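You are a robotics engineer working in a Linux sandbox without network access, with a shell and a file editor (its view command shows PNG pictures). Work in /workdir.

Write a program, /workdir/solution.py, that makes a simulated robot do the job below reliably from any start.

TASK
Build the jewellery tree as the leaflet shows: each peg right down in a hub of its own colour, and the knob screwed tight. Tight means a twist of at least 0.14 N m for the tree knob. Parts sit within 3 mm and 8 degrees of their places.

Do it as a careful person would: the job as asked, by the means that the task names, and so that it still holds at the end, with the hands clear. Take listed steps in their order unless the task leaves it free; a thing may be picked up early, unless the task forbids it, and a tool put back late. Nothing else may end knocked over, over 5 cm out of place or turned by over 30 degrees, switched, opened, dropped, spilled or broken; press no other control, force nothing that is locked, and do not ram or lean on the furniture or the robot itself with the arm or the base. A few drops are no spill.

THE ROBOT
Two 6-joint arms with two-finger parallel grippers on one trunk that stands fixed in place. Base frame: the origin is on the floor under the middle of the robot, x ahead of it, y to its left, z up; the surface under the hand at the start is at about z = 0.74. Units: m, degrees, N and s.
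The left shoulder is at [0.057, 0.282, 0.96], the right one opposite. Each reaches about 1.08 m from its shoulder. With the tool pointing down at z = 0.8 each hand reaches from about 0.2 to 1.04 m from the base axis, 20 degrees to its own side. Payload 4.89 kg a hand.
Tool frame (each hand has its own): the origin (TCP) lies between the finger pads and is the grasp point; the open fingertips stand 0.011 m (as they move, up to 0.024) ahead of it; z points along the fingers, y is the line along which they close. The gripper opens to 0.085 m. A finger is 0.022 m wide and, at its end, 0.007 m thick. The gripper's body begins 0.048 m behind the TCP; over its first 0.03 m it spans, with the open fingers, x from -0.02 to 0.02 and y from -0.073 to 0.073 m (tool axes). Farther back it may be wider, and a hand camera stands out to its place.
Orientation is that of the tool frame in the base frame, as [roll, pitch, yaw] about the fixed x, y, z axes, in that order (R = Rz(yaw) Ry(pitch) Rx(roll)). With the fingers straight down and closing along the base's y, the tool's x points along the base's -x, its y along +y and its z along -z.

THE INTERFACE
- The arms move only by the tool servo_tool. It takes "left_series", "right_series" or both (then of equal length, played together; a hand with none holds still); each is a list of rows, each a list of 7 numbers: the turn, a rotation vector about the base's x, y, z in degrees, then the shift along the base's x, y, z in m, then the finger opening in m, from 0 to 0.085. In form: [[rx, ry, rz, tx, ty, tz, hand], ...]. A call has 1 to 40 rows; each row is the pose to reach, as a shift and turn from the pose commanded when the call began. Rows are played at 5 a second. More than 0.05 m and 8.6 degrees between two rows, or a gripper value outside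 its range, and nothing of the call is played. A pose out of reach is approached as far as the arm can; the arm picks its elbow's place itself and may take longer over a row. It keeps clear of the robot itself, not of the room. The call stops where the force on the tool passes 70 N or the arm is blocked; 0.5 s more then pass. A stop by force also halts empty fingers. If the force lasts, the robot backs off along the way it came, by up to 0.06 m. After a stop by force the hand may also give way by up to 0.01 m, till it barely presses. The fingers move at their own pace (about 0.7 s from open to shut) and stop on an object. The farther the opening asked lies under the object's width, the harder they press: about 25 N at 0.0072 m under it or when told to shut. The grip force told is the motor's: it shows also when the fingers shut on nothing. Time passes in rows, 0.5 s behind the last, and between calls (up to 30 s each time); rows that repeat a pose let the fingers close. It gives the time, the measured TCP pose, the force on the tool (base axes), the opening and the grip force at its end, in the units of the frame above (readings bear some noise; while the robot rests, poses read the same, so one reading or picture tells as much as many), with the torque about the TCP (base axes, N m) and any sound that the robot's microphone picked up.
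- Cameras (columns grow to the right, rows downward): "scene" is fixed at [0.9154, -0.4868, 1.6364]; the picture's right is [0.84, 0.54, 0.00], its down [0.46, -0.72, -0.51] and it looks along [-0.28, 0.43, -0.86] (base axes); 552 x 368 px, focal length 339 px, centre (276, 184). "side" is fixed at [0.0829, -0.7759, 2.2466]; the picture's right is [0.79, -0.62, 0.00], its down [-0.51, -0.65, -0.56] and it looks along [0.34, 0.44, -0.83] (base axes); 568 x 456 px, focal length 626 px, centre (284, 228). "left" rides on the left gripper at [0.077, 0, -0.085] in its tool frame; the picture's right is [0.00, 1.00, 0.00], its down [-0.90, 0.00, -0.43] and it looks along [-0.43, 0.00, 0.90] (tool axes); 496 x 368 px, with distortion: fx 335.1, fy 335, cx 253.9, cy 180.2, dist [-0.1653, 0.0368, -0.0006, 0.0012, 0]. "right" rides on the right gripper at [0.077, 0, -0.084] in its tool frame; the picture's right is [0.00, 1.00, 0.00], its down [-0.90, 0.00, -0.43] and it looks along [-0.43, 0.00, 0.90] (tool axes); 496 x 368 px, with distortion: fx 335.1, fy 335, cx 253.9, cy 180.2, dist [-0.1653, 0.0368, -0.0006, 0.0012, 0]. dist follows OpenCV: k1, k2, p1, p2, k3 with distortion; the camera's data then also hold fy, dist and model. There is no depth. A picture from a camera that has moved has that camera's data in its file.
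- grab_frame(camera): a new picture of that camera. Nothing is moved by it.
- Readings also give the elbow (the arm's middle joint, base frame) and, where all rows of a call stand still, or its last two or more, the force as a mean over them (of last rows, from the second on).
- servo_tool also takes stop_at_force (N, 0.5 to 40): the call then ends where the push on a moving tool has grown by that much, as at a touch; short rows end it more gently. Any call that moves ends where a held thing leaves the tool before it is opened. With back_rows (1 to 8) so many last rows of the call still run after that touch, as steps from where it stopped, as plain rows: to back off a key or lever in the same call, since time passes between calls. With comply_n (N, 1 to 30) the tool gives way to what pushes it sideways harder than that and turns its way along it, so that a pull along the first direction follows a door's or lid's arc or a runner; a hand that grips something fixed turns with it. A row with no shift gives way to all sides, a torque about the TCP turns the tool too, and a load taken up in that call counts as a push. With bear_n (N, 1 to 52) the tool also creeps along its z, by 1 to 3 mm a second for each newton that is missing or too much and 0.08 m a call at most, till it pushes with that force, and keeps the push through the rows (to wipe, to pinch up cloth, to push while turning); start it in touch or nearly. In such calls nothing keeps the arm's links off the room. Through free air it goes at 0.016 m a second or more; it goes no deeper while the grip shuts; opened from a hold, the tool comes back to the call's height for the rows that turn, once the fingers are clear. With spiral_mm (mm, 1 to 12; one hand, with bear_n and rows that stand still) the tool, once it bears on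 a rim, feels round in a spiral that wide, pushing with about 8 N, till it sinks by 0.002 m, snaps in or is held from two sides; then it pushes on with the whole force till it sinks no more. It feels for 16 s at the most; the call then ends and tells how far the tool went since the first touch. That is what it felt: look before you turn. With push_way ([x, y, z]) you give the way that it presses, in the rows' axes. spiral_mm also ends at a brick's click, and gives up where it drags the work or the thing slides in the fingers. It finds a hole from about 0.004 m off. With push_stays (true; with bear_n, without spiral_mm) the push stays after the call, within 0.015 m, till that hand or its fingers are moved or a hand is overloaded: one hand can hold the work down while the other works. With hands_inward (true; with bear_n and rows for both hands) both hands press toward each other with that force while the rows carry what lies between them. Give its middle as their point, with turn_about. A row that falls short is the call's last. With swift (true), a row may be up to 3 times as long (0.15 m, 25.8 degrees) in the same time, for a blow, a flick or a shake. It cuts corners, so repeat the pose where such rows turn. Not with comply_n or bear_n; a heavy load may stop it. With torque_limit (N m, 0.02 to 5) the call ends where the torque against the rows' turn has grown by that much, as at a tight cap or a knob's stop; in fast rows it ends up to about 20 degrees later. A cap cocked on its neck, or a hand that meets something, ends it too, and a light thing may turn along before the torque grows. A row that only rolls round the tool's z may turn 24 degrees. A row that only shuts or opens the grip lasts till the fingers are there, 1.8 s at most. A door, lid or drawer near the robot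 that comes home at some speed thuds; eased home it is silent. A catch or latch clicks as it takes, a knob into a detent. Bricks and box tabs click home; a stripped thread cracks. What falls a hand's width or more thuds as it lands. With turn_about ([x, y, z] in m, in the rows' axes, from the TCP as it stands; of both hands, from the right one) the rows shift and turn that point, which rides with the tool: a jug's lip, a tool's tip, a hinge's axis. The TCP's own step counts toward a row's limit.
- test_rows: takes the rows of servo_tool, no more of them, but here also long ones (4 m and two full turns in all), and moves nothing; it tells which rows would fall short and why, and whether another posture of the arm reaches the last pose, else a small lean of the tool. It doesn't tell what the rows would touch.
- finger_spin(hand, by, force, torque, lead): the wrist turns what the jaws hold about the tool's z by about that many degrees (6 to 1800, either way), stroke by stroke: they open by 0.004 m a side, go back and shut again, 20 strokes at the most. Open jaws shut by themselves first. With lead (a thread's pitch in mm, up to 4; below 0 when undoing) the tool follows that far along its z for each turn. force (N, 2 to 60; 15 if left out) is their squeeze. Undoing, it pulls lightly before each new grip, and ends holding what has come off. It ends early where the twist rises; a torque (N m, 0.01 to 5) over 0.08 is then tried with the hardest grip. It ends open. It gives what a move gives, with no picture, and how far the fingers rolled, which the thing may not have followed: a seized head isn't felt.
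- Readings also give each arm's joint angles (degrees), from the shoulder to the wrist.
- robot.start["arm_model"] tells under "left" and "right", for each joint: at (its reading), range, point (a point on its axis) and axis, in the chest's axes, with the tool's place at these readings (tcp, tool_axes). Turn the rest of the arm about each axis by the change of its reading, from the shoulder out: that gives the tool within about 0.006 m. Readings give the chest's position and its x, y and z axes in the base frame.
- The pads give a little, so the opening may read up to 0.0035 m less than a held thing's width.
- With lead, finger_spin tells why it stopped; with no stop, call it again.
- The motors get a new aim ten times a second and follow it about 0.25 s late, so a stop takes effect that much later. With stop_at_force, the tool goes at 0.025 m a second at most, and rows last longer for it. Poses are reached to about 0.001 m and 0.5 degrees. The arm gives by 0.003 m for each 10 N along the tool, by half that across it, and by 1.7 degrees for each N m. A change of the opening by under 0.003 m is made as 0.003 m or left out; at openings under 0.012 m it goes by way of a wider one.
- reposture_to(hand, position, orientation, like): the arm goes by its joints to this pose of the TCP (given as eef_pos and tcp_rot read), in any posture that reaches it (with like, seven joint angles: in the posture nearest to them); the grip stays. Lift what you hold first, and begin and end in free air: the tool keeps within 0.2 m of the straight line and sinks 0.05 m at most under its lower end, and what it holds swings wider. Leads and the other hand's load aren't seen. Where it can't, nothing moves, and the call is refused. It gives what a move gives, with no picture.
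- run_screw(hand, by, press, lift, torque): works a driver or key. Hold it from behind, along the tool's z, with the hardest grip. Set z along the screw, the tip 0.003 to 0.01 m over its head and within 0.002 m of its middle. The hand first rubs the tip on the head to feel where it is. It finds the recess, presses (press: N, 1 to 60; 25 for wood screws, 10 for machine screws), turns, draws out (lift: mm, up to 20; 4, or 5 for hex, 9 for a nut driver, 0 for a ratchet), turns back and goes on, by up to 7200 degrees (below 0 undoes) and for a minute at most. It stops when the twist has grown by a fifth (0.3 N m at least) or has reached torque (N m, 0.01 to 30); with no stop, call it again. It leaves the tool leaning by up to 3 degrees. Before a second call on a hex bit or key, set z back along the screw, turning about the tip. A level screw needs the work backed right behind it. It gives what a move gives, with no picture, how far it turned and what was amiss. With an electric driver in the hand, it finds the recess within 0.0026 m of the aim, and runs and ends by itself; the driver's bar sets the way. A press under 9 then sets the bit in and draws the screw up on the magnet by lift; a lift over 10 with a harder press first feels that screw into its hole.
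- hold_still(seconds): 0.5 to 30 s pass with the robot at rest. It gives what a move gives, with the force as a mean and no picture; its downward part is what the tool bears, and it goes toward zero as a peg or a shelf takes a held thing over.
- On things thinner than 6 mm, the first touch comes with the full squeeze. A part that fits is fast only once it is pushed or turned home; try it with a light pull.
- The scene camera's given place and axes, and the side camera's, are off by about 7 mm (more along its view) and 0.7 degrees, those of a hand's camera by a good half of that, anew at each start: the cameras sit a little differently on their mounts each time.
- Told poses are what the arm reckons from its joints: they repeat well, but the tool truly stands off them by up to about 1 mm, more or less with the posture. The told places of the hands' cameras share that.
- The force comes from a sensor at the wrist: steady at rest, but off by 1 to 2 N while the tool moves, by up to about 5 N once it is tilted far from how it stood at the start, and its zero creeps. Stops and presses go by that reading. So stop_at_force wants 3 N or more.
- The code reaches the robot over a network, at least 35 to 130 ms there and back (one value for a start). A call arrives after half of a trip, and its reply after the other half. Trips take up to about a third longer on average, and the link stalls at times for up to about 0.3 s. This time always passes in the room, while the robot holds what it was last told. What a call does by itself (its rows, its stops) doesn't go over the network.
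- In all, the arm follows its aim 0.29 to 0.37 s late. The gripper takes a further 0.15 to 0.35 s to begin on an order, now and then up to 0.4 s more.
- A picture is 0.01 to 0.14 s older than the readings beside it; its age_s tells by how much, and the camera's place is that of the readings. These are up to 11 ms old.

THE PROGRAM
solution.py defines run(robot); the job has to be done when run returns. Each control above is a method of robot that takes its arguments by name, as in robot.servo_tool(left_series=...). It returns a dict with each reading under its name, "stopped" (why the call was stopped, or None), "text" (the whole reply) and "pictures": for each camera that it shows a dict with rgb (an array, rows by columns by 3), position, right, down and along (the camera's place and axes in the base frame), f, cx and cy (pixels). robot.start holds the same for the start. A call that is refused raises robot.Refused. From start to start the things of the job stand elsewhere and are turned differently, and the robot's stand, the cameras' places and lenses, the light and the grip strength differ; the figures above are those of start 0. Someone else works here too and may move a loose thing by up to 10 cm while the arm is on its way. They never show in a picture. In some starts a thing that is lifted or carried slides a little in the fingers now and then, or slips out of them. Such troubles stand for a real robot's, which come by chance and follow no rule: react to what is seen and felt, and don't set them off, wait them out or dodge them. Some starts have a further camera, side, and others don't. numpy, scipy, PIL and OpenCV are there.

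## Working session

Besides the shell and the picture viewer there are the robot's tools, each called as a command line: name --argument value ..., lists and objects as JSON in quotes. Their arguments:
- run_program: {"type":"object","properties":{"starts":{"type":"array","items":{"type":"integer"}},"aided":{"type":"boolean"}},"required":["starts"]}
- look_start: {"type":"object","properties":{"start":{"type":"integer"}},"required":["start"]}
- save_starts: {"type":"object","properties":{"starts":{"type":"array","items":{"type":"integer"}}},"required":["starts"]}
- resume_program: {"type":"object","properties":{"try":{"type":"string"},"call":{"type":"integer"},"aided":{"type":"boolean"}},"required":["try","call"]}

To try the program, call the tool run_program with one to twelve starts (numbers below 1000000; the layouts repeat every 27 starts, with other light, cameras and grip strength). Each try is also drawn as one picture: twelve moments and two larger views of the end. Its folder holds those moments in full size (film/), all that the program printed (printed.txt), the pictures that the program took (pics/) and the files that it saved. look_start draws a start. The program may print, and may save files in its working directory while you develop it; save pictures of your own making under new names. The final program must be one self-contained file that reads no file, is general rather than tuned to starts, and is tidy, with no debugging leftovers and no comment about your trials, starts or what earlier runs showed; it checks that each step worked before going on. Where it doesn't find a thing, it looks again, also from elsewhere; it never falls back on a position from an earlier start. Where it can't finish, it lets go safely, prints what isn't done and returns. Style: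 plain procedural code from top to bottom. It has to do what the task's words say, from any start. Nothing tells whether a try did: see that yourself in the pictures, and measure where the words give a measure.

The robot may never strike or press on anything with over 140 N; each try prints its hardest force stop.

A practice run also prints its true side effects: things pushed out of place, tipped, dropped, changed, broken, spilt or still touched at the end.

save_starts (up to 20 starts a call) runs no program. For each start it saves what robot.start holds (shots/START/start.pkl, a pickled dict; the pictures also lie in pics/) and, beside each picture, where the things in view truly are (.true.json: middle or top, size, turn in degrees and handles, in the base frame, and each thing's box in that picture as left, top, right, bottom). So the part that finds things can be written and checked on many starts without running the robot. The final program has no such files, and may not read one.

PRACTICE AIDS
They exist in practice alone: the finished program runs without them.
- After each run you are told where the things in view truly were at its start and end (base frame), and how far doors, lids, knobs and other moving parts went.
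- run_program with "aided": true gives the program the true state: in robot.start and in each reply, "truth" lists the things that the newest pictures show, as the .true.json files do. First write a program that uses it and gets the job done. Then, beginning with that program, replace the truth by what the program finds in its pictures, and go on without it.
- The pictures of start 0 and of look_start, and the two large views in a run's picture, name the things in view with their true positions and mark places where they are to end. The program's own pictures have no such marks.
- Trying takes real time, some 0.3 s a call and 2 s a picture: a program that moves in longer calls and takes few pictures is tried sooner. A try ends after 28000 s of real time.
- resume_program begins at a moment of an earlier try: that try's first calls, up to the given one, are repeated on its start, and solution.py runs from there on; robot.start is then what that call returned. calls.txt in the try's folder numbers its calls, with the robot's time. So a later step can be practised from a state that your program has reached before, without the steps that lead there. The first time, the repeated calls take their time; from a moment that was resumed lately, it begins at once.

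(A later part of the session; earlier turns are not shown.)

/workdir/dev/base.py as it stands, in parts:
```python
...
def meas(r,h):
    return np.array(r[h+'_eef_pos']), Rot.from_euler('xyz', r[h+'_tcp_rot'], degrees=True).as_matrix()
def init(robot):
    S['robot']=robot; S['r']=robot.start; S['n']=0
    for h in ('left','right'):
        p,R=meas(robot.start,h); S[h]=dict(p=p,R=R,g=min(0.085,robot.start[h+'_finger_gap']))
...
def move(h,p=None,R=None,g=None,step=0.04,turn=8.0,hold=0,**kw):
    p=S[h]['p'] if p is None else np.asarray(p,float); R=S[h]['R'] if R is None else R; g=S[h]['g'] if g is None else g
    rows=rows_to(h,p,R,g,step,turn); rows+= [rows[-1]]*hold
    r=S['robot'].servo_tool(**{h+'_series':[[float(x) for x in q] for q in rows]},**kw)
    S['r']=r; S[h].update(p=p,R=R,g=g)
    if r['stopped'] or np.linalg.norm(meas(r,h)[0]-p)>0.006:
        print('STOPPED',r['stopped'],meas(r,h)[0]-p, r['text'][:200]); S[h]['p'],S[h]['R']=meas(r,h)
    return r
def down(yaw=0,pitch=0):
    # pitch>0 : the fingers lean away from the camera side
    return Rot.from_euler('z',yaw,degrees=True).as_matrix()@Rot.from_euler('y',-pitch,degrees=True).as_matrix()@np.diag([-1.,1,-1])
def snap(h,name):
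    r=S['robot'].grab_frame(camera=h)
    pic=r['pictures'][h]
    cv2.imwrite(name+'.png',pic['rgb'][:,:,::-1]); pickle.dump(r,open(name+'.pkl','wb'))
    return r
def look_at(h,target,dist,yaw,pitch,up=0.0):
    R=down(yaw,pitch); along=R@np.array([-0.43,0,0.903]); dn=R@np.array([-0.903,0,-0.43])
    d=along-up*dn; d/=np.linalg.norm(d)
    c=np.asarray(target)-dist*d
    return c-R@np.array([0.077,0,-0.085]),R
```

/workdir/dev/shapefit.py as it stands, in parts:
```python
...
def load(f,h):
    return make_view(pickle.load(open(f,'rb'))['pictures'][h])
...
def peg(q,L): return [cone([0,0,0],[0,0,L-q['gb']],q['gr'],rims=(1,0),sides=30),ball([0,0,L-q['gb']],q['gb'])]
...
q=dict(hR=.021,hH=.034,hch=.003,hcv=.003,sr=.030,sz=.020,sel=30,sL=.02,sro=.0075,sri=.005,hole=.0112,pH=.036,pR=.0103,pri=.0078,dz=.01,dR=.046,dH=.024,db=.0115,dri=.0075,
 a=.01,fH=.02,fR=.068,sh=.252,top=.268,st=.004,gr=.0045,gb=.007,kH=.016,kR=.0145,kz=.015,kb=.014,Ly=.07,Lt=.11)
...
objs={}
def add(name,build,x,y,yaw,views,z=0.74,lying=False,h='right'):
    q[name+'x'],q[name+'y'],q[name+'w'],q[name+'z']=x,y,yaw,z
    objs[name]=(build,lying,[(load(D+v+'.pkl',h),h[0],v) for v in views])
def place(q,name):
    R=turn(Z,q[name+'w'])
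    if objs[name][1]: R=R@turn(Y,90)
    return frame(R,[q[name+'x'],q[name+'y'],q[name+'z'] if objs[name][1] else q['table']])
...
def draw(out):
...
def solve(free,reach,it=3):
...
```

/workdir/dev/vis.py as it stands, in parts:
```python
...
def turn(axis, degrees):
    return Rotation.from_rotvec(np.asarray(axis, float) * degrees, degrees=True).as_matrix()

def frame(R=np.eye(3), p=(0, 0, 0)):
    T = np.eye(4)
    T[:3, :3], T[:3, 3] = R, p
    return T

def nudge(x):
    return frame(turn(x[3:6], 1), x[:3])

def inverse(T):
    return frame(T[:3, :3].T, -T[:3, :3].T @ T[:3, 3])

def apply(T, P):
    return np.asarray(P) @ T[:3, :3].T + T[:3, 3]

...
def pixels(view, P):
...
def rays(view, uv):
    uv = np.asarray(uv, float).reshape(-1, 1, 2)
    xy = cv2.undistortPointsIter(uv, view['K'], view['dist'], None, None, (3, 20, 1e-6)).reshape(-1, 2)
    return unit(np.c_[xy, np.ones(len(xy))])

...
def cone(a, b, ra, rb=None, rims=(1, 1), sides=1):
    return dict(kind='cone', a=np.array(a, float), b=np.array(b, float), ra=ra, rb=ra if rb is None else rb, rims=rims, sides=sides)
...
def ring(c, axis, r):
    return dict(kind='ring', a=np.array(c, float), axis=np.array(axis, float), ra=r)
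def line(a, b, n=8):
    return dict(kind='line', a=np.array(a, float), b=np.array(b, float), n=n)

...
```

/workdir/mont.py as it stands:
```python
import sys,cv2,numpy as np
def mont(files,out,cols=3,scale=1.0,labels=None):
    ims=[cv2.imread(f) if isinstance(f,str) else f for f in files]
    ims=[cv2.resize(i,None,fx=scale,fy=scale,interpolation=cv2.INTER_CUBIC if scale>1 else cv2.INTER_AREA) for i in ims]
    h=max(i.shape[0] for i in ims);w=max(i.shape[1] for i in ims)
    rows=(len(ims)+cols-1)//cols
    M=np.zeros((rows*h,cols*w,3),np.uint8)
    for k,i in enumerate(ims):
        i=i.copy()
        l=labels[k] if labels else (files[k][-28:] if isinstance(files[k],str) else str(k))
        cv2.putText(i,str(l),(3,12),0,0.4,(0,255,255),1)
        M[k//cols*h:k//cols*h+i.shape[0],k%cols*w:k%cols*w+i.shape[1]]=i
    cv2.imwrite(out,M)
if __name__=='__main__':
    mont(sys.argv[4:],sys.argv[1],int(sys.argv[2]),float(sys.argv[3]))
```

View /workdir/tmp/a.png

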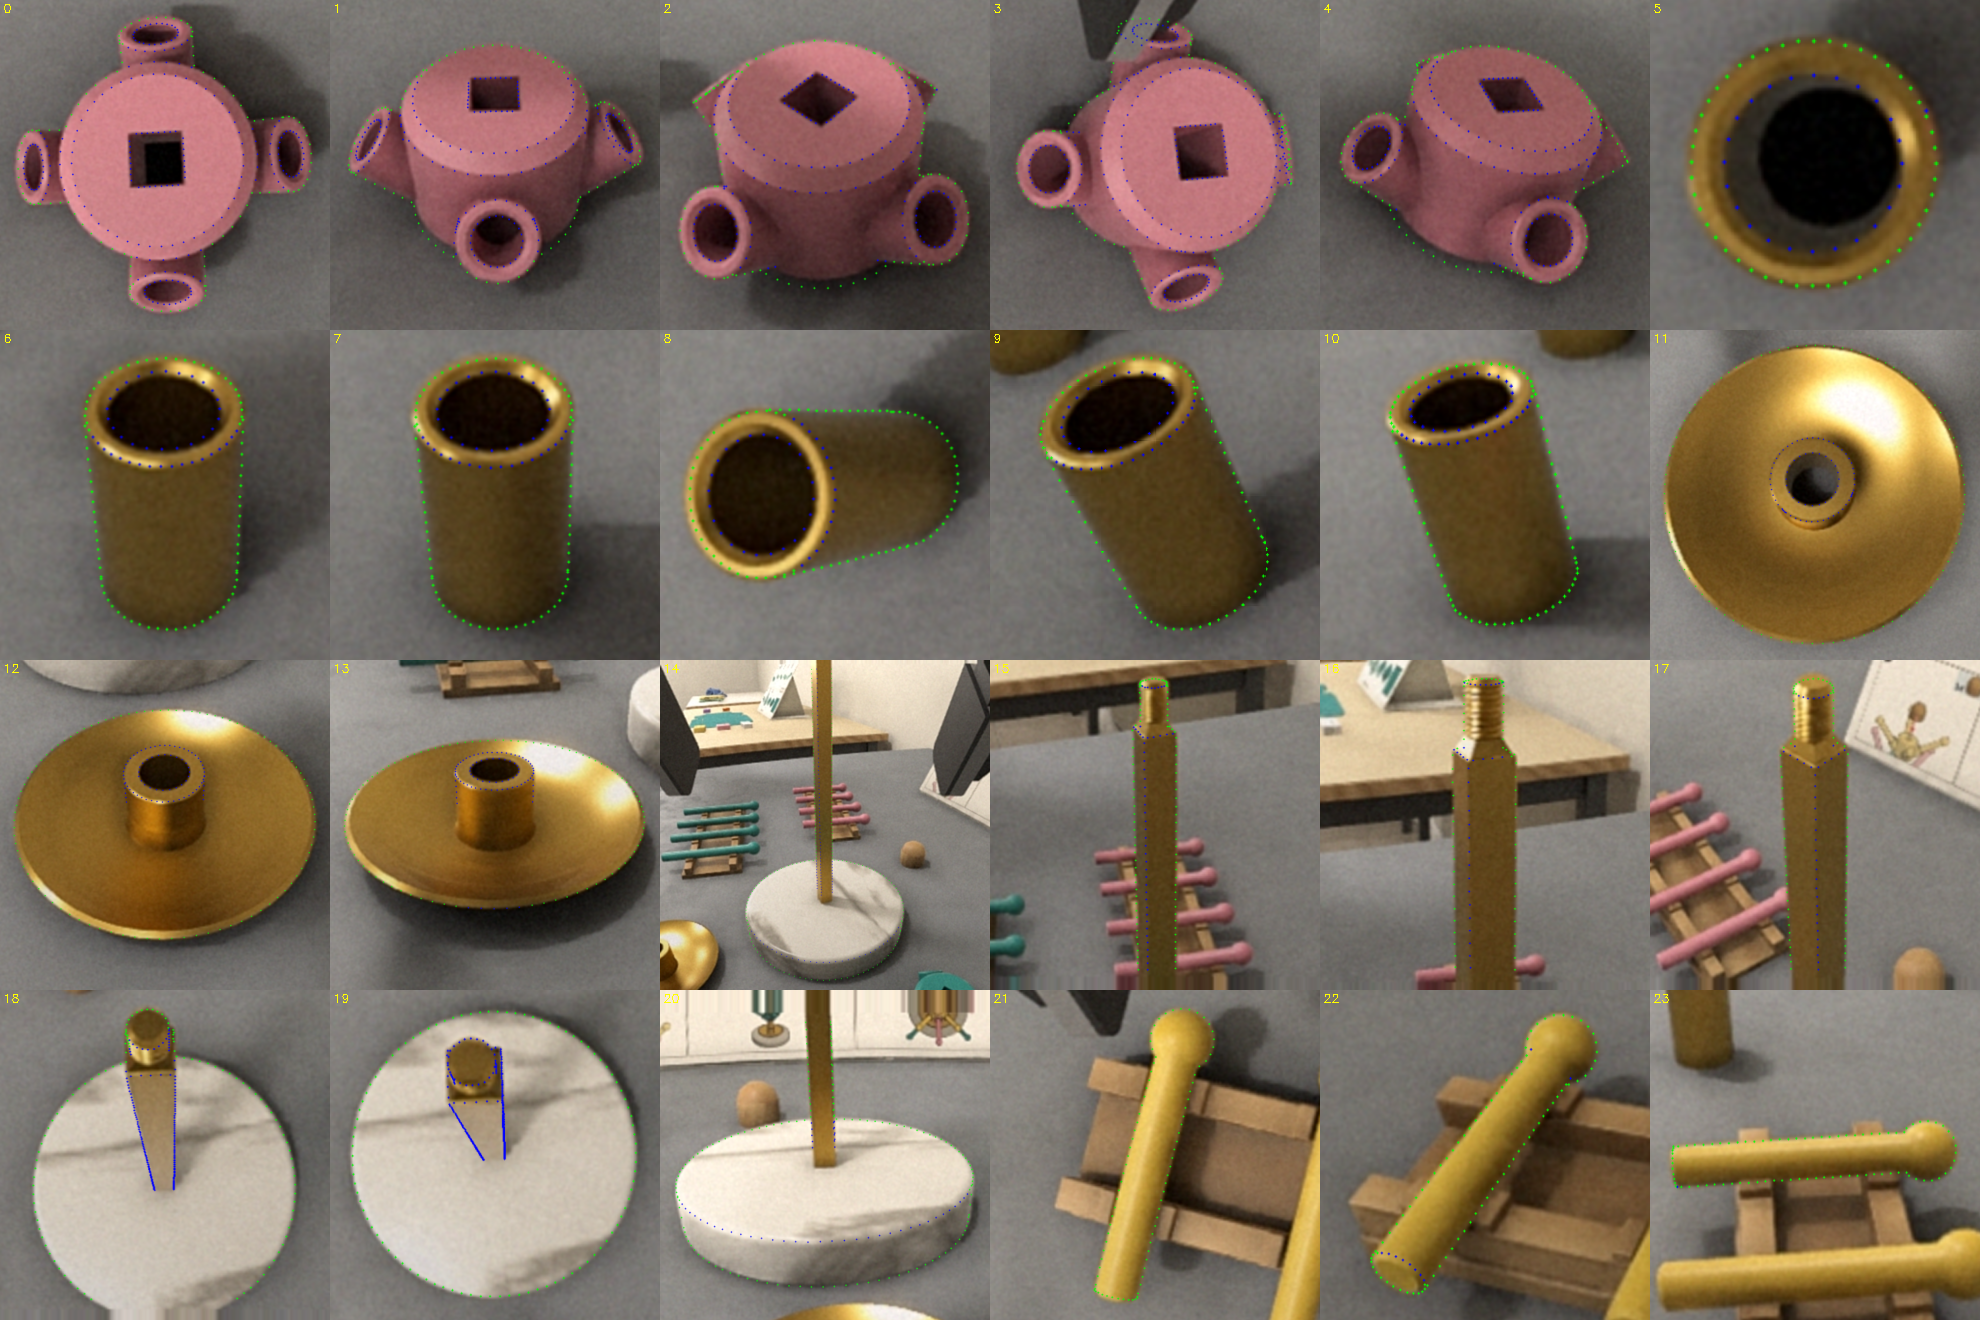

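```bash
cd /workdir; cat > dev/shapefit2.py <<'E'
import shapefit as sf
from shapefit import *
q.update(pickle.load(open('/workdir/tmp/q.pkl','rb'))); q0=dict(q)
def hub(q,off):
    R,H,ch,cv,r0,z0,el,L,ro,ri,hole,bc=[q[k] for k in 'hR hH hch hcv sr sz sel sL sro sri hole hbc'.split()]
    S=[cone([0,0,0],[0,0,bc],R-bc,R,rims=(1,0),sides=0),cone([0,0,bc],[0,0,H-cv],R,sides=8),cone([0,0,H-cv],[0,0,H],R,R-ch,rims=(0,1),sides=0)]
    for k in range(4):
        Rz=turn(Z,off+90*k); d=Rz@[math.cos(math.radians(el)),0,math.sin(math.radians(el))]; m=Rz@[r0,0,z0]
        S+=[cone(m-L*d,m,ro,rims=(0,1),sides=8),ring(m,d,ri)]
        Rz=turn(Z,90*k); S.append(line(Rz@[hole/2,-hole*.42,H],Rz@[hole/2,hole*.42,H]))
    return S
q['hbc']=.003; q['sL']=.016
add('phub',lambda q:hub(q,0),.854,-.336,5,['phub0','phub1','phub2','spacer0','spacer1'])
add('sp',spacer,.838,-.265,0,['spacer0','spacer1','spacer2','phub0','phub1','phub2'])
add('dish',dish,.572,0,0,['dish0','dish1','dish2'])
add('foot',foot,.712,.017,2,['foot0','rod0','rod1','rod2','rod3','rod4','dish1'])
add('yp',lambda q:peg(q,q['Ly']),0,0,0,['ypeg0','ypeg1','ypeg2'],z=.759,lying=True)
q.update(q0); q['sL']=.016
def hit(v,h,uv,z):
    T=v['told']@nudge([q[f'{h}{k}'] for k in range(6)]); d=T[:3,:3]@rays(v,[495-uv[0],367-uv[1]])[0]; return T[:3,3]+d*(z-T[2,3])/d[2]
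p=hit(load(D+'yhub0.pkl','right'),'r',(270,231),.774); print(p)
add('yhub',lambda q:hub(q,45),p[0],p[1],13,['yhub0','yhub1','yhub2'])
p=hit(load(D+'rod3.pkl','right'),'r',(196,198),.757); print(p)
add('knob',knob,p[0],p[1],0,['rod3','rod4','foot0'])
objs['knob'][2].extend([(load(D+v+'.pkl','left'),'l',v) for v in ('knob0','knob1')])
names=sorted({vn for o in objs.values() for _,_,vn in o[2]}); ids={}
for o in objs.values():
    for v,h,vn in o[2]: v['name']=vn
for vn in names:
    for k in 'abc': q[vn+'_'+k]=0.
sf.toc=lambda q,name,v,h: inverse(frame(p=[0.3*q[v['name']+'_'+k] for k in 'abc'])@v['told']@nudge([q[f'{h}{k}'] for k in range(6)]))@place(q,name)
he=[f'r{k}' for k in range(6)]; ps=[n+k for n in objs for k in 'xyw']+['ypz']; pv=[vn+'_'+k for vn in names for k in 'abc']
for r in (16,10,6): solve(['yhubx','yhuby','yhubw','l0','l1','l2'],r,2)
sh='hR hch hcv hbc sr sz sel sro sri hole pR pri dz db dri a fH fR sh top st gr gb Ly hH pH dH dR kH kR kz kb'.split()
solve(he+ps+['l0','l1','l2']+sh,3,2); sd=solve(he+ps+sh+pv+['l0','l1','l2','table'],2,5)
for k in sd:
    if '_' not in k: print(k, round(q[k]*(1 if k[-1]=='w' or k=='sel' or k[1:] in('3','4','5') else 1000),2),end='; ')
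print({vn:[round(300*q[vn+'_'+k],1) for k in 'abc'] for vn in names})
for k in ('sp','dish','foot','yp'): objs.pop(k)
draw('/workdir/tmp/a.png')
E
cd dev; time python3 shapefit2.py
```

```text
[ 0.72753109 -0.4342659   0.774     ]
[0.83506651 0.06945049 0.757     ]
reach 16 median 0.5695106610655785
reach 10 median 0.45374781265854836
reach 6 median 0.3761144250629357
reach 3 median 0.3021848245502063
reach 2 median 0.19760106677164224
r0 -4.95; r1 3.41; r2 9.33; r3 -0.41; r4 0.21; r5 -0.19; phubx 853.71; phuby -335.24; phubw 4.5; spx 837.2; spy -263.85; spw -0.01; dishx 572.12; dishy 1.04; dishw -0.01; footx 711.31; footy 17.69; footw 2.2; ypx 572.88; ypy -246.52; ypw -13.49; yhubx 727.29; yhuby -434.18; yhubw 13.11; knobx 835.94; knoby 71.21; knobw 0.0; ypz 759.08; hR 19.85; hch 3.0; hcv 3.05; hbc 3.68; sr 28.1; sz 20.85; sel 41.09; sro 8.07; sri 5.01; hole 10.45; pR 10.33; pri 7.28; dz 10.49; db 11.85; dri 7.37; a 9.67; fH 18.89; fR 67.5; sh 251.79; top 266.35; st 3.88; gr 4.94; gb 7.38; Ly 68.91; hH 33.51; pH 34.97; dH 22.4; dR 45.71; kH 16.0; kR 13.62; kz 11.37; kb 13.86; l0 -3.16; l1 -1.86; l2 5.77; table 740.91; {'dish0': [np.float64(0.1), np.float64(0.2), np.float64(-0.5)], 'dish1': [np.float64(0.0), np.float64(0.5), np.float64(-0.5)], 'dish2': [np.float64(0.2), np.float64(0.3), np.float64(-0.8)], 'foot0': [np.float64(-0.1), np.float64(-0.6), np.float64(0.0)], 'knob0': [np.float64(-0.0), np.float64(0.7), np.float64(0.2)], 'knob1': [np.float64(0.0), np.float64(-1.0), np.float64(0.1)], 'phub0': [np.float64(-0.2), np.float64(-0.1), np.float64(-0.2)], 'phub1': [np.float64(-0.1), np.float64(0.4), np.float64(-0.0)], 'phub2': [np.float64(0.2), np.float64(0.4), np.float64(-0.1)], 'rod0': [np.float64(0.0), np.float64(0.2), np.float64(0.0)], 'rod1': [np.float64(0.1), np.float64(-0.1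), np.float64(0.1)], 'rod2': [np.float64(-0.3), np.float64(-0.4), np.float64(0.3)], 'rod3': [np.float64(-0.2), np.float64(0.2), np.float64(0.4)], 'rod4': [np.float64(0.2), np.float64(0.0), np.float64(-0.1)], 'spacer0': [np.float64(0.0), np.float64(-0.4), np.float64(0.1)], 'spacer1': [np.float64(0.0), np.float64(-0.1), np.float64(0.4)], 'spacer2': [np.float64(0.1), np.float64(-0.2), np.float64(0.3)], 'yhub0': [np.float64(-0.1), np.float64(-0.1), np.float64(-0.1)], 'yhub1': [np.float64(0.1), np.float64(0.1), np.float64(0.2)], 'yhub2': [np.float64(0.0), np.float64(0.0), np.float64(0.1)], 'ypeg0': [np.float64(0.2), np.float64(-0.0), np.float64(-0.1)], 'ypeg1': [np.float64(-0.4), np.float64(-0.2), np.float64(0.2)], 'ypeg2': [np.float64(0.1), np.float64(0.3), np.float64(-0.1)]}
real	0m22.719s
user	0m23.209s
sys	0m0.238s
```

View /workdir/tmp/a.png

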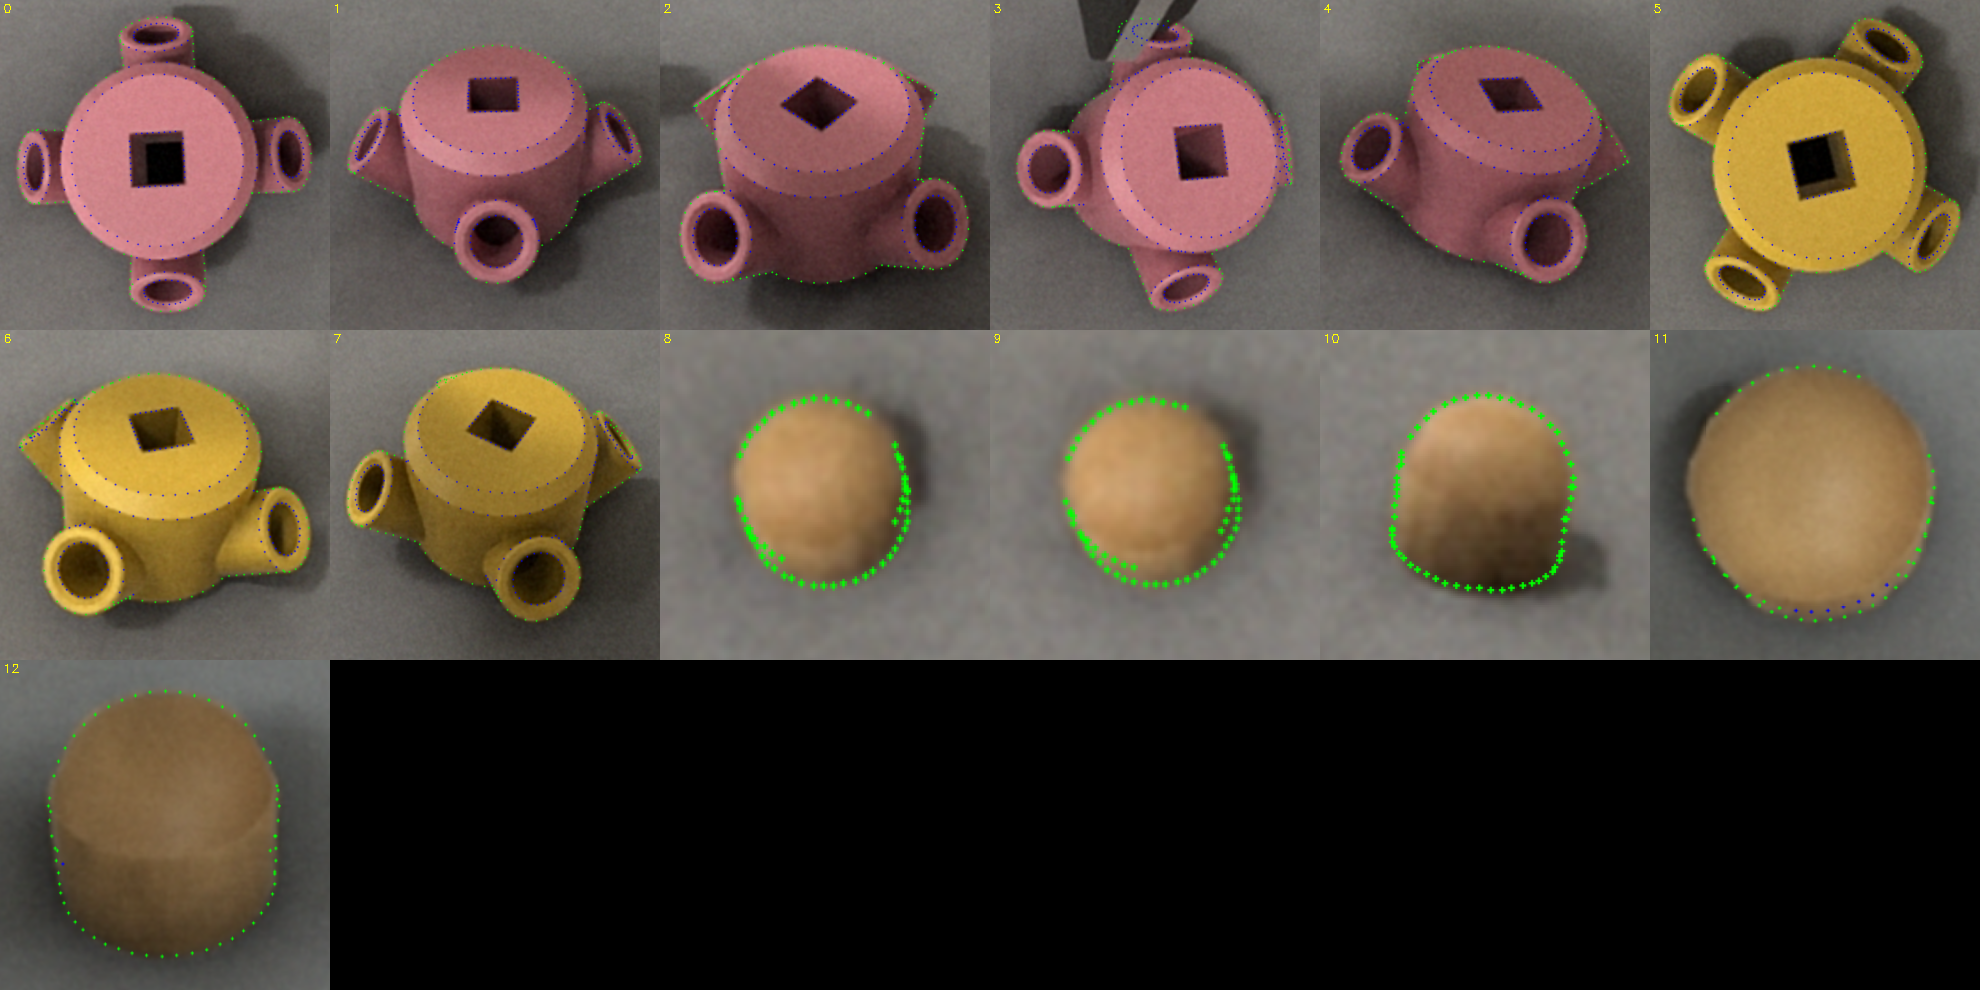

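```bash
cd /workdir; cat > dev/e3.py <<'E'
def run(robot):
    init(robot)
    move('left',[0.50,0.12,1.0],down(0))
    p,R=look_at('right',[0.48,0.12,1.10],0.36,90,65,0.1); print(p)
    r=move('right',p,R,hold=2); print(r['text'])
    def shot(name):
        r=robot.hold_still(seconds=0.5); pickle.dump(r,open(name+'_r.pkl','wb')); snap('right',name)
    shot('h0')
    move('left',g=0.0,hold=4); shot('h1'); snap('left','g0')
    move('left',R=down(90),g=0.085); shot('h2')
    move('left',g=0.04,hold=4); shot('h3'); snap('left','g40')
    move('left',g=0.02,hold=4); shot('h4'); snap('left','g20')
    move('left',R=down(-90),g=0.01); shot('h5'); snap('left','g10')
    move('left',[0.5,0.4,1.1],down(0),g=0.085)
    h='right'
    move(h,[0.6,-0.05,1.05],down(2,35),g=0.04)
    move(h,[0.66,0.017,0.93])
    r=move(h,[0.712,0.017,0.90],hold=3); print('free',r['right_ft_force'],r['right_wrist_torque'])
    r=move(h,g=0.0,hold=5); print('grip',r['right_ft_force'],r['right_finger_gap'],r['right_grasp_force'])
    r=move(h,[0.712,0.017,0.912],step=0.004,hold=4); print('lift',r['right_ft_force'],r['right_wrist_torque'],r['right_eef_pos']); snap(h,'lift')
    r=move(h,[0.79,-0.005,0.912],down(50,35),step=0.01,hold=4); print('lift',r['right_ft_force'],r['right_wrist_torque'])
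    r=move(h,[0.79,-0.005,0.90],step=0.004,hold=4); print('down',r['right_ft_force'])
    r=move(h,g=0.04,hold=4); print('open',r['right_ft_force'])
    move(h,[0.74,-0.06,0.95]); move(h,[0.6,-0.2,1.1],down(0))
    print(robot.test_rows(right_series=[[0,0,0,0.2,0,0,0.04],[0,0,0,0.5,0,0,0.04]]))
E
cat dev/base.py dev/e3.py > solution.py
```

```text
(no output)
```

run_program --starts '[0]'

```text
start 0: the program ran to its end; ended at 54 s after 36 calls; force stops 0; side effects: none; picture: runs/006_start0/film.png
truly, at the start (base frame, m): marble tree foot middle [0.712, 0.017, 0.874], turned 2.0 degrees; ring dish middle [0.572, 0.0, 0.752], turned 99.0 degrees; brass spacer middle [0.838, -0.265, 0.758], turned -9.0 degrees; teal tree peg middle [0.638, 0.267, 0.759], turned -98.0 degrees; teal tree peg middle [0.632, 0.223, 0.759], turned -98.0 degrees; teal tree peg middle [0.626, 0.184, 0.759], turned -98.0 degrees; teal tree peg middle [0.62, 0.14, 0.759], turned -98.0 degrees; teal tree hub middle [0.745, -0.109, 0.757], turned 119.0 degrees; brass spacer middle [0.597, -0.156, 0.758], turned -48.0 degrees; pink tree peg middle [0.799, 0.293, 0.759], turned -99.0 degrees; pink tree peg middle [0.793, 0.251, 0.759], turned -99.0 degrees; pink tree peg middle [0.786, 0.207, 0.759], turned -99.0 degrees; pink tree peg middle [0.78, 0.166, 0.759], turned -99.0 degrees; pink tree hub middle [0.854, -0.336, 0.757], turned -85.0 degrees; brass spacer middle [0.888, -0.206, 0.758], turned 10.0 degrees; yellow tree peg middle [0.606, -0.255, 0.759], turned -103.0 degrees
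truly, at the end (base frame, m): marble tree foot middle [0.744, 0.061, 0.874], turned 3.0 degrees; ring dish middle [0.572, 0.0, 0.752], turned 99.0 degrees; brass spacer middle [0.838, -0.265, 0.758], turned -9.0 degrees; teal tree peg middle [0.638, 0.267, 0.759], turned -98.0 degrees; teal tree peg middle [0.632, 0.223, 0.759], turned -98.0 degrees; teal tree peg middle [0.626, 0.184, 0.759], turned -98.0 degrees; teal tree peg middle [0.62, 0.14, 0.759], turned -98.0 degrees; teal tree hub middle [0.745, -0.109, 0.757], turned 119.0 degrees; brass spacer middle [0.597, -0.156, 0.758], turned -48.0 degrees; pink tree peg middle [0.799, 0.293, 0.759], turned -99.0 degrees; pink tree peg middle [0.793, 0.251, 0.759], turned -99.0 degrees; pink tree peg middle [0.786, 0.207, 0.759], turned -99.0 degrees; pink tree peg middle [0.78, 0.166, 0.759], turned -99.0 degrees; pink tree hub middle [0.854, -0.336, 0.757], turned -85.0 degrees; brass spacer middle [0.888, -0.206, 0.758], turned 10.0 degrees; yellow tree peg middle [0.606, -0.255, 0.759], turned -103.0 degrees
[ 0.48       -0.12891359  1.16678651]
time_s: 5.5
left_eef_pos: [0.4996, 0.12, 1.0]
left_tcp_rot: [-180.0, 0.0, 179.9]
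left_ft_force: [0.3, 0.6, -0.4]
left_mean force: [0.55, 0.36, -0.28]
left_wrist_torque: [-0.05, 0.03, -0.01]
left_finger_gap: 0.085
left_grasp_force: 0.1
left_joint angles: [19.7, 6.6, 0.0, 104.3, 110.9, 90.0, 19.6]
left_elbow: [0.1041, 0.397, 1.3819]
right_eef_pos: [0.48, -0.1284, 1.1672]
right_tcp_rot: [-179.6, 65.0, -89.7]
right_ft_force: [1.4, -3.0, 0.6]
right_mean force: [0.9, -2.71, 0.62]
right_wrist_torque: [0.08, 0.02, 0.2]
right_finger_gap: 0.085
right_grasp_force: 0.0
right_joint angles: [-8.6, -10.2, 0.0, 111.8, 84.2, 26.3, -109.5]
right_elbow: [-0.013, -0.402, 1.3782]
right joints allow a turn about the tool's z of: [280.0, -60.0]
chest position: [0.0, 0.0001, 0.96]
chest axes: [[1.0, 0.0, 0.0], [0.0, 1.0, 0.0], [0.0, 0.0, 1.0]]
free [-1.2, 0.1, 0.3] [0.0, -0.17, 0.0]
grip [-1.2, -0.1, 0.3] 0.0 16.9
lift [-0.3, 0.5, -1.0] [-0.04, -0.16, -0.05] [0.7121, 0.0169, 0.9119]
lift [-0.4, -1.0, 0.2] [0.11, -0.1, 0.03]
down [-0.3, -1.9, 0.1]
open [-0.4, -2.1, 0.1]
{'stopped': None, 'text': 'right hand would fall short: row 2 (row 2: joint 3 at its end (1 is at the shoulder); short by 0.235 m and 0.0 degrees; no clear posture reaches the last pose from here)', 'right hand would fall short': 'row 2 (row 2: joint 3 at its end (1 is at the shoulder); short by 0.235 m and 0.0 degrees; no clear posture reaches the last pose from here)', 'pictures': {}}
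```

```bash
cd /workdir/runs/006_start0; python3 ../../mont.py ../../tmp/a.png 4 1 h0.png h1.png h2.png h3.png h4.png h5.png g0.png g10.png g20.png g40.png lift.png; cat calls.txt | tr '\n' ';'
```

```text
1 1.7 s servo_tool;2 5.5 s servo_tool;3 6.6 s hold_still;4 6.7 s grab_frame;5 9.2 s servo_tool;6 10.2 s hold_still;7 10.2 s grab_frame;8 10.3 s grab_frame;9 13.4 s servo_tool;10 14.5 s hold_still;11 14.5 s grab_frame;12 16.8 s servo_tool;13 17.9 s hold_still;14 17.9 s grab_frame;15 18.0 s grab_frame;16 20.1 s servo_tool;17 21.1 s hold_still;18 21.2 s grab_frame;19 21.3 s grab_frame;20 26.6 s servo_tool;21 27.6 s hold_still;22 27.7 s grab_frame;23 27.8 s grab_frame;24 30.9 s servo_tool;25 34.0 s servo_tool;26 35.5 s servo_tool;27 37.2 s servo_tool;28 39.6 s servo_tool;29 41.9 s servo_tool;30 42.0 s grab_frame;31 45.2 s servo_tool;32 47.5 s servo_tool;33 50.2 s servo_tool;34 51.5 s servo_tool;35 53.8 s servo_tool;36 53.8 s test_rows;
```

View /workdir/tmp/a.png

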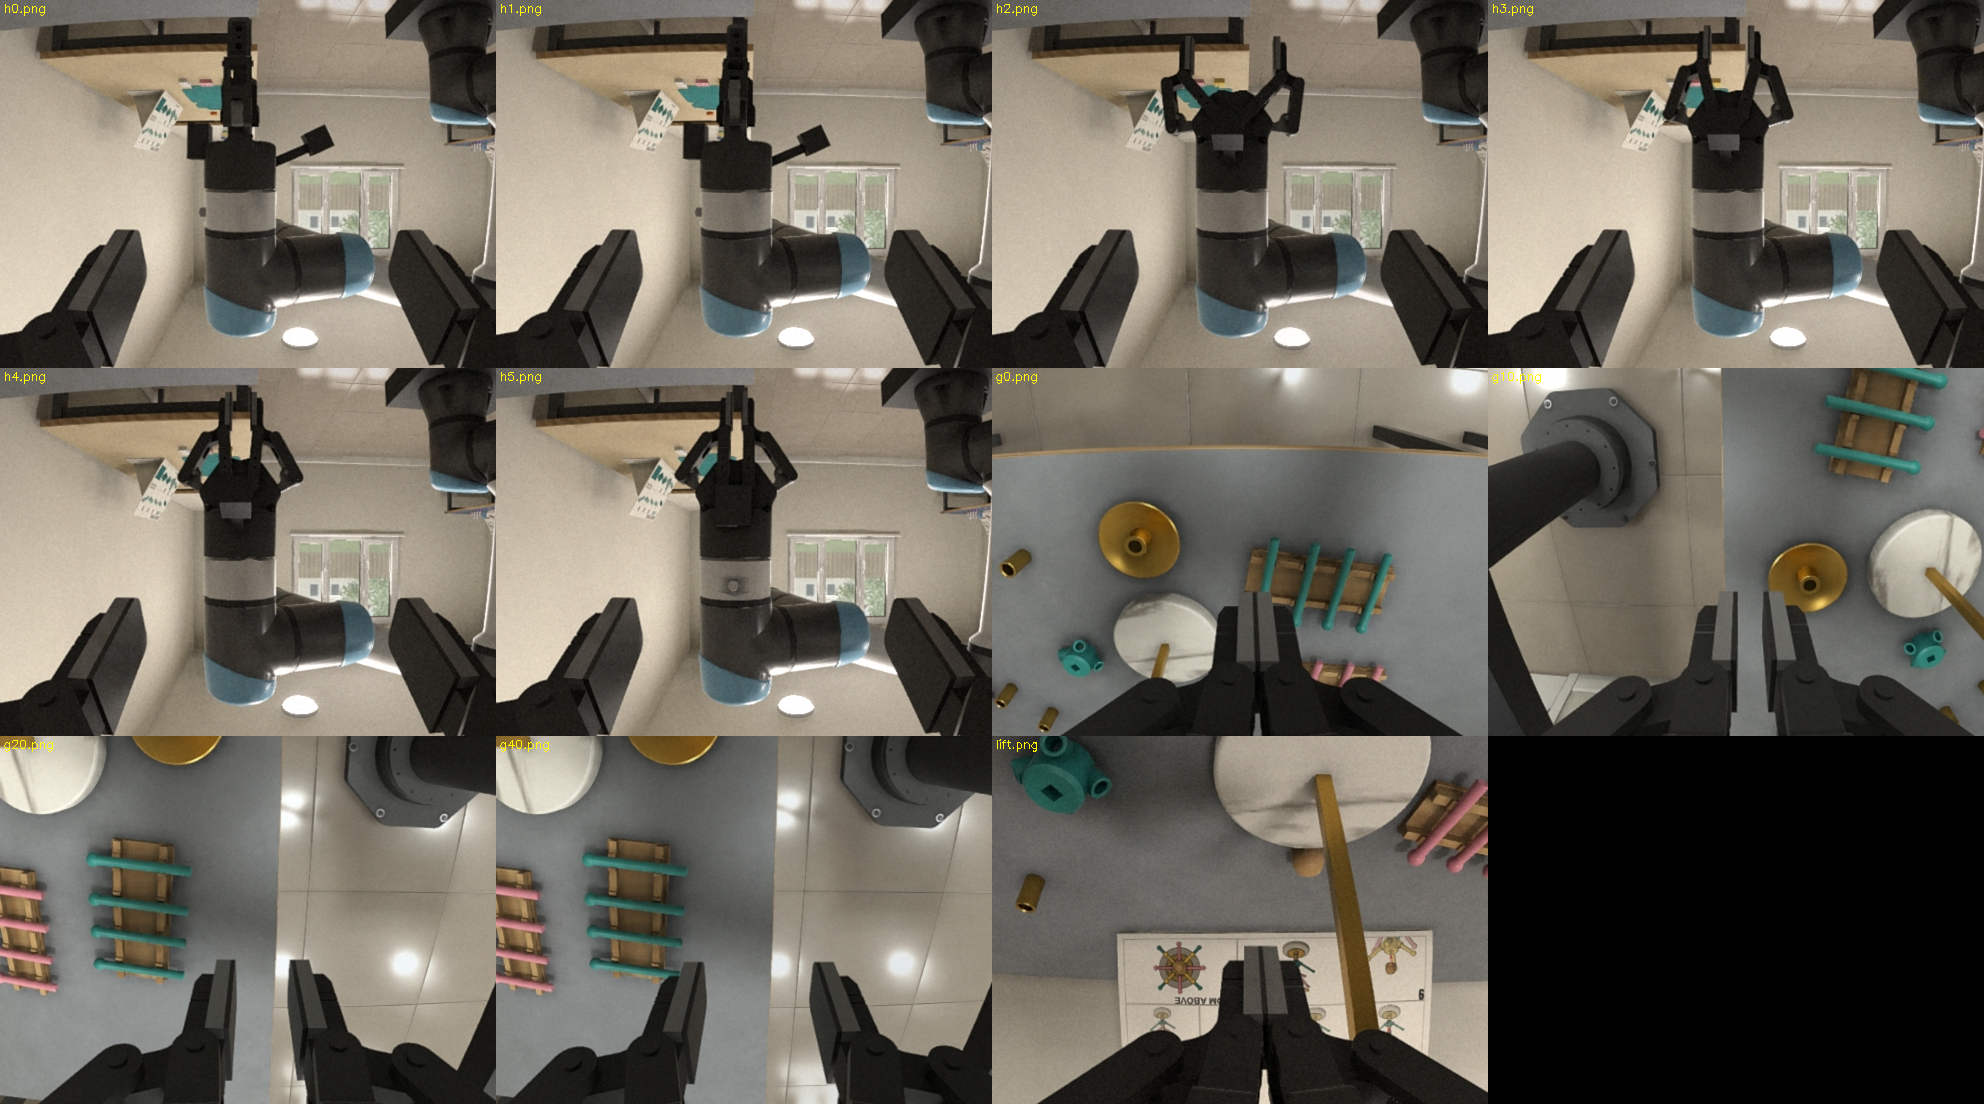

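View /workdir/runs/006_start0/film.png

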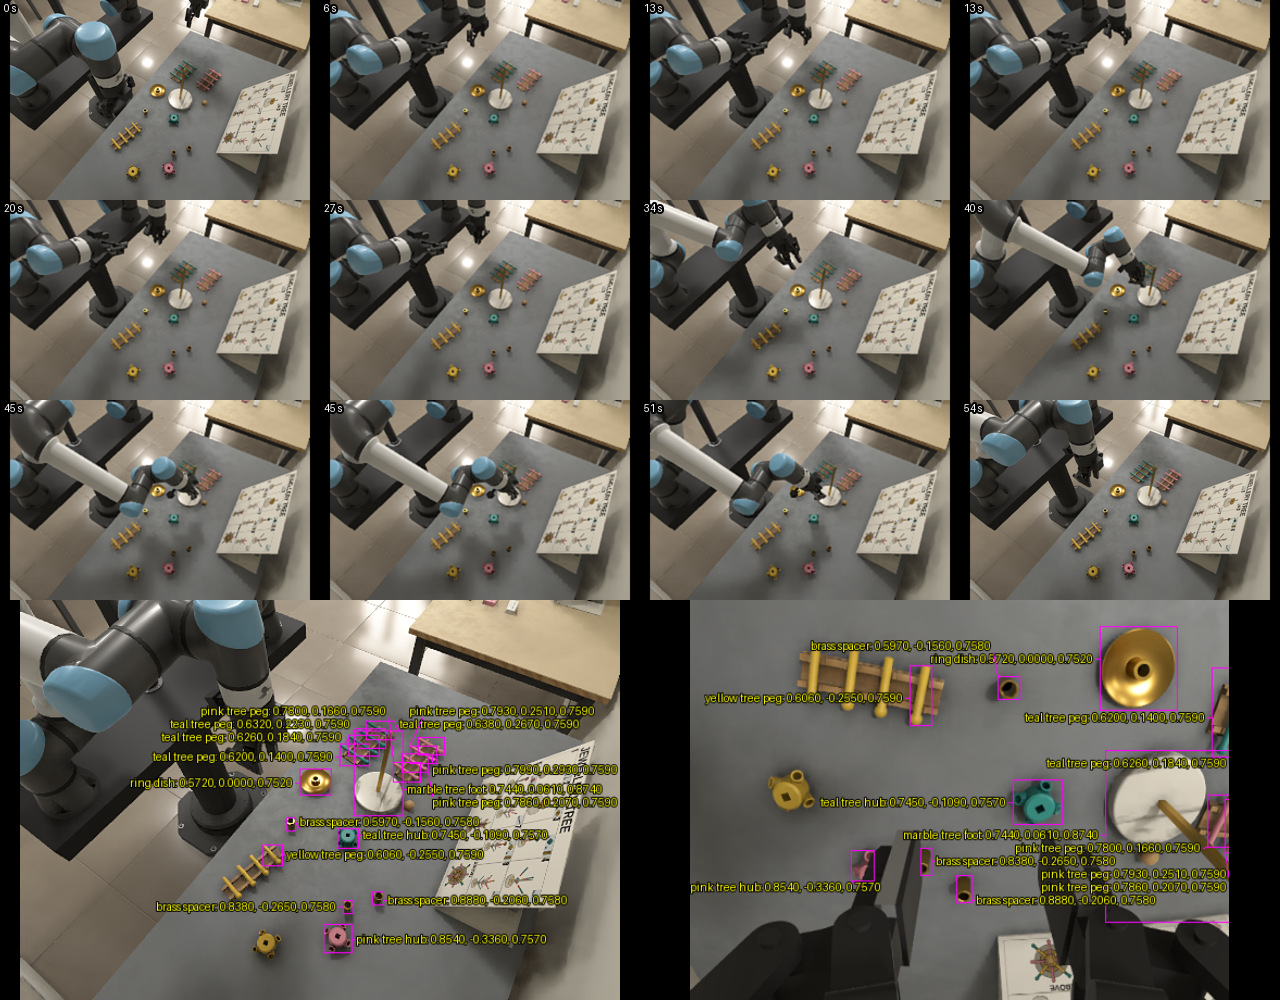

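```bash
cd /workdir/dev; cat > handgrid.py <<'E'
from shapefit import *
from base import meas
HE=nudge([-.00495,.00341,.00933,-.41,.21,-.19])
ims=[]
for n,plane in (('h1','x'),('h2','y'),('h4','y'),('h5','y')):
    v=load(f'/workdir/runs/006_start0/{n}.pkl','right'); r=pickle.load(open(f'/workdir/runs/006_start0/{n}_r.pkl','rb'))
    p,R=meas(r,'left'); T=inverse(v['told']@HE)@frame(R,p)
    a,z=np.meshgrid(np.arange(-.12,.16 if plane=='x' else .12,.0004),np.arange(-.32,.04,.0004))
    P=np.stack([a,0*a,z] if plane=='x' else [0*a,a,z],-1)
    uv=pixels(v,apply(T,P)).astype(np.float32)
    im=cv2.remap((255*(v['rgb'][:,:,::-1]/255)**.55).astype(np.uint8),uv[...,0],uv[...,1],cv2.INTER_CUBIC)
    for k in range(0,im.shape[1],50): im[::4,k]=(0,0,255); cv2.putText(im,str(round(-120+k*.4)),(k,30),0,.4,(255,0,0))
    for k in range(0,im.shape[0],50): im[k,::4]=(0,0,255); cv2.putText(im,str(round(-320+k*.4)),(0,k),0,.4,(255,0,0))
    ims.append(im)
cv2.imwrite('/workdir/tmp/a.png',np.hstack(ims[:3]))
E
python3 handgrid.py; cd ..; cat > dev/e3.py <<'E'
def run(robot):
    init(robot)
    def foot():
        t=S['r']['truth']; t=t['things'] if isinstance(t,dict) else t
        f=[x for x in t if 'foot' in x['name']][0]; print('foot',f['centre'],f['yaw'],f['tilt'],S['r']['right_eef_pos'],S['r']['right_ft_force'],S['r']['right_wrist_torque'],S['r']['right_finger_gap'],S['r']['right_grasp_force']); return np.array(f['centre'])*[1,1,0],f['yaw']
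    h='right'
    move('left',[0.5,0.4,1.1],down(0),g=0.085); foot()
    move(h,[0.6,-0.05,1.05],down(2,48),g=0.04); foot()
    for x in (0.62,0.64,0.66,0.68):
        move(h,[x,0.017,0.93]); c,w=foot()
    move(h,c+[-0.04,0,0.93]); c,w=foot()
    move(h,c+[-0.01,0,0.93],hold=3); c,w=foot()
    c=c+[-0.01,0,0]
    move(h,g=0.0,hold=5); foot()
    move(h,c+[0,0,0.942],step=0.004,hold=4); foot()
    move(h,[0.79,-0.005,0.942],down(50,48),step=0.01,hold=4); foot()
    move(h,[0.79,-0.005,0.93],step=0.004,hold=4); foot()
    move(h,g=0.04,hold=4); foot()
    move(h,[0.74,-0.06,0.95]); move(h,[0.6,-0.2,1.1],down(0)); foot()
E
cat dev/base.py dev/e3.py > solution.py
```

```text
(no output)
```

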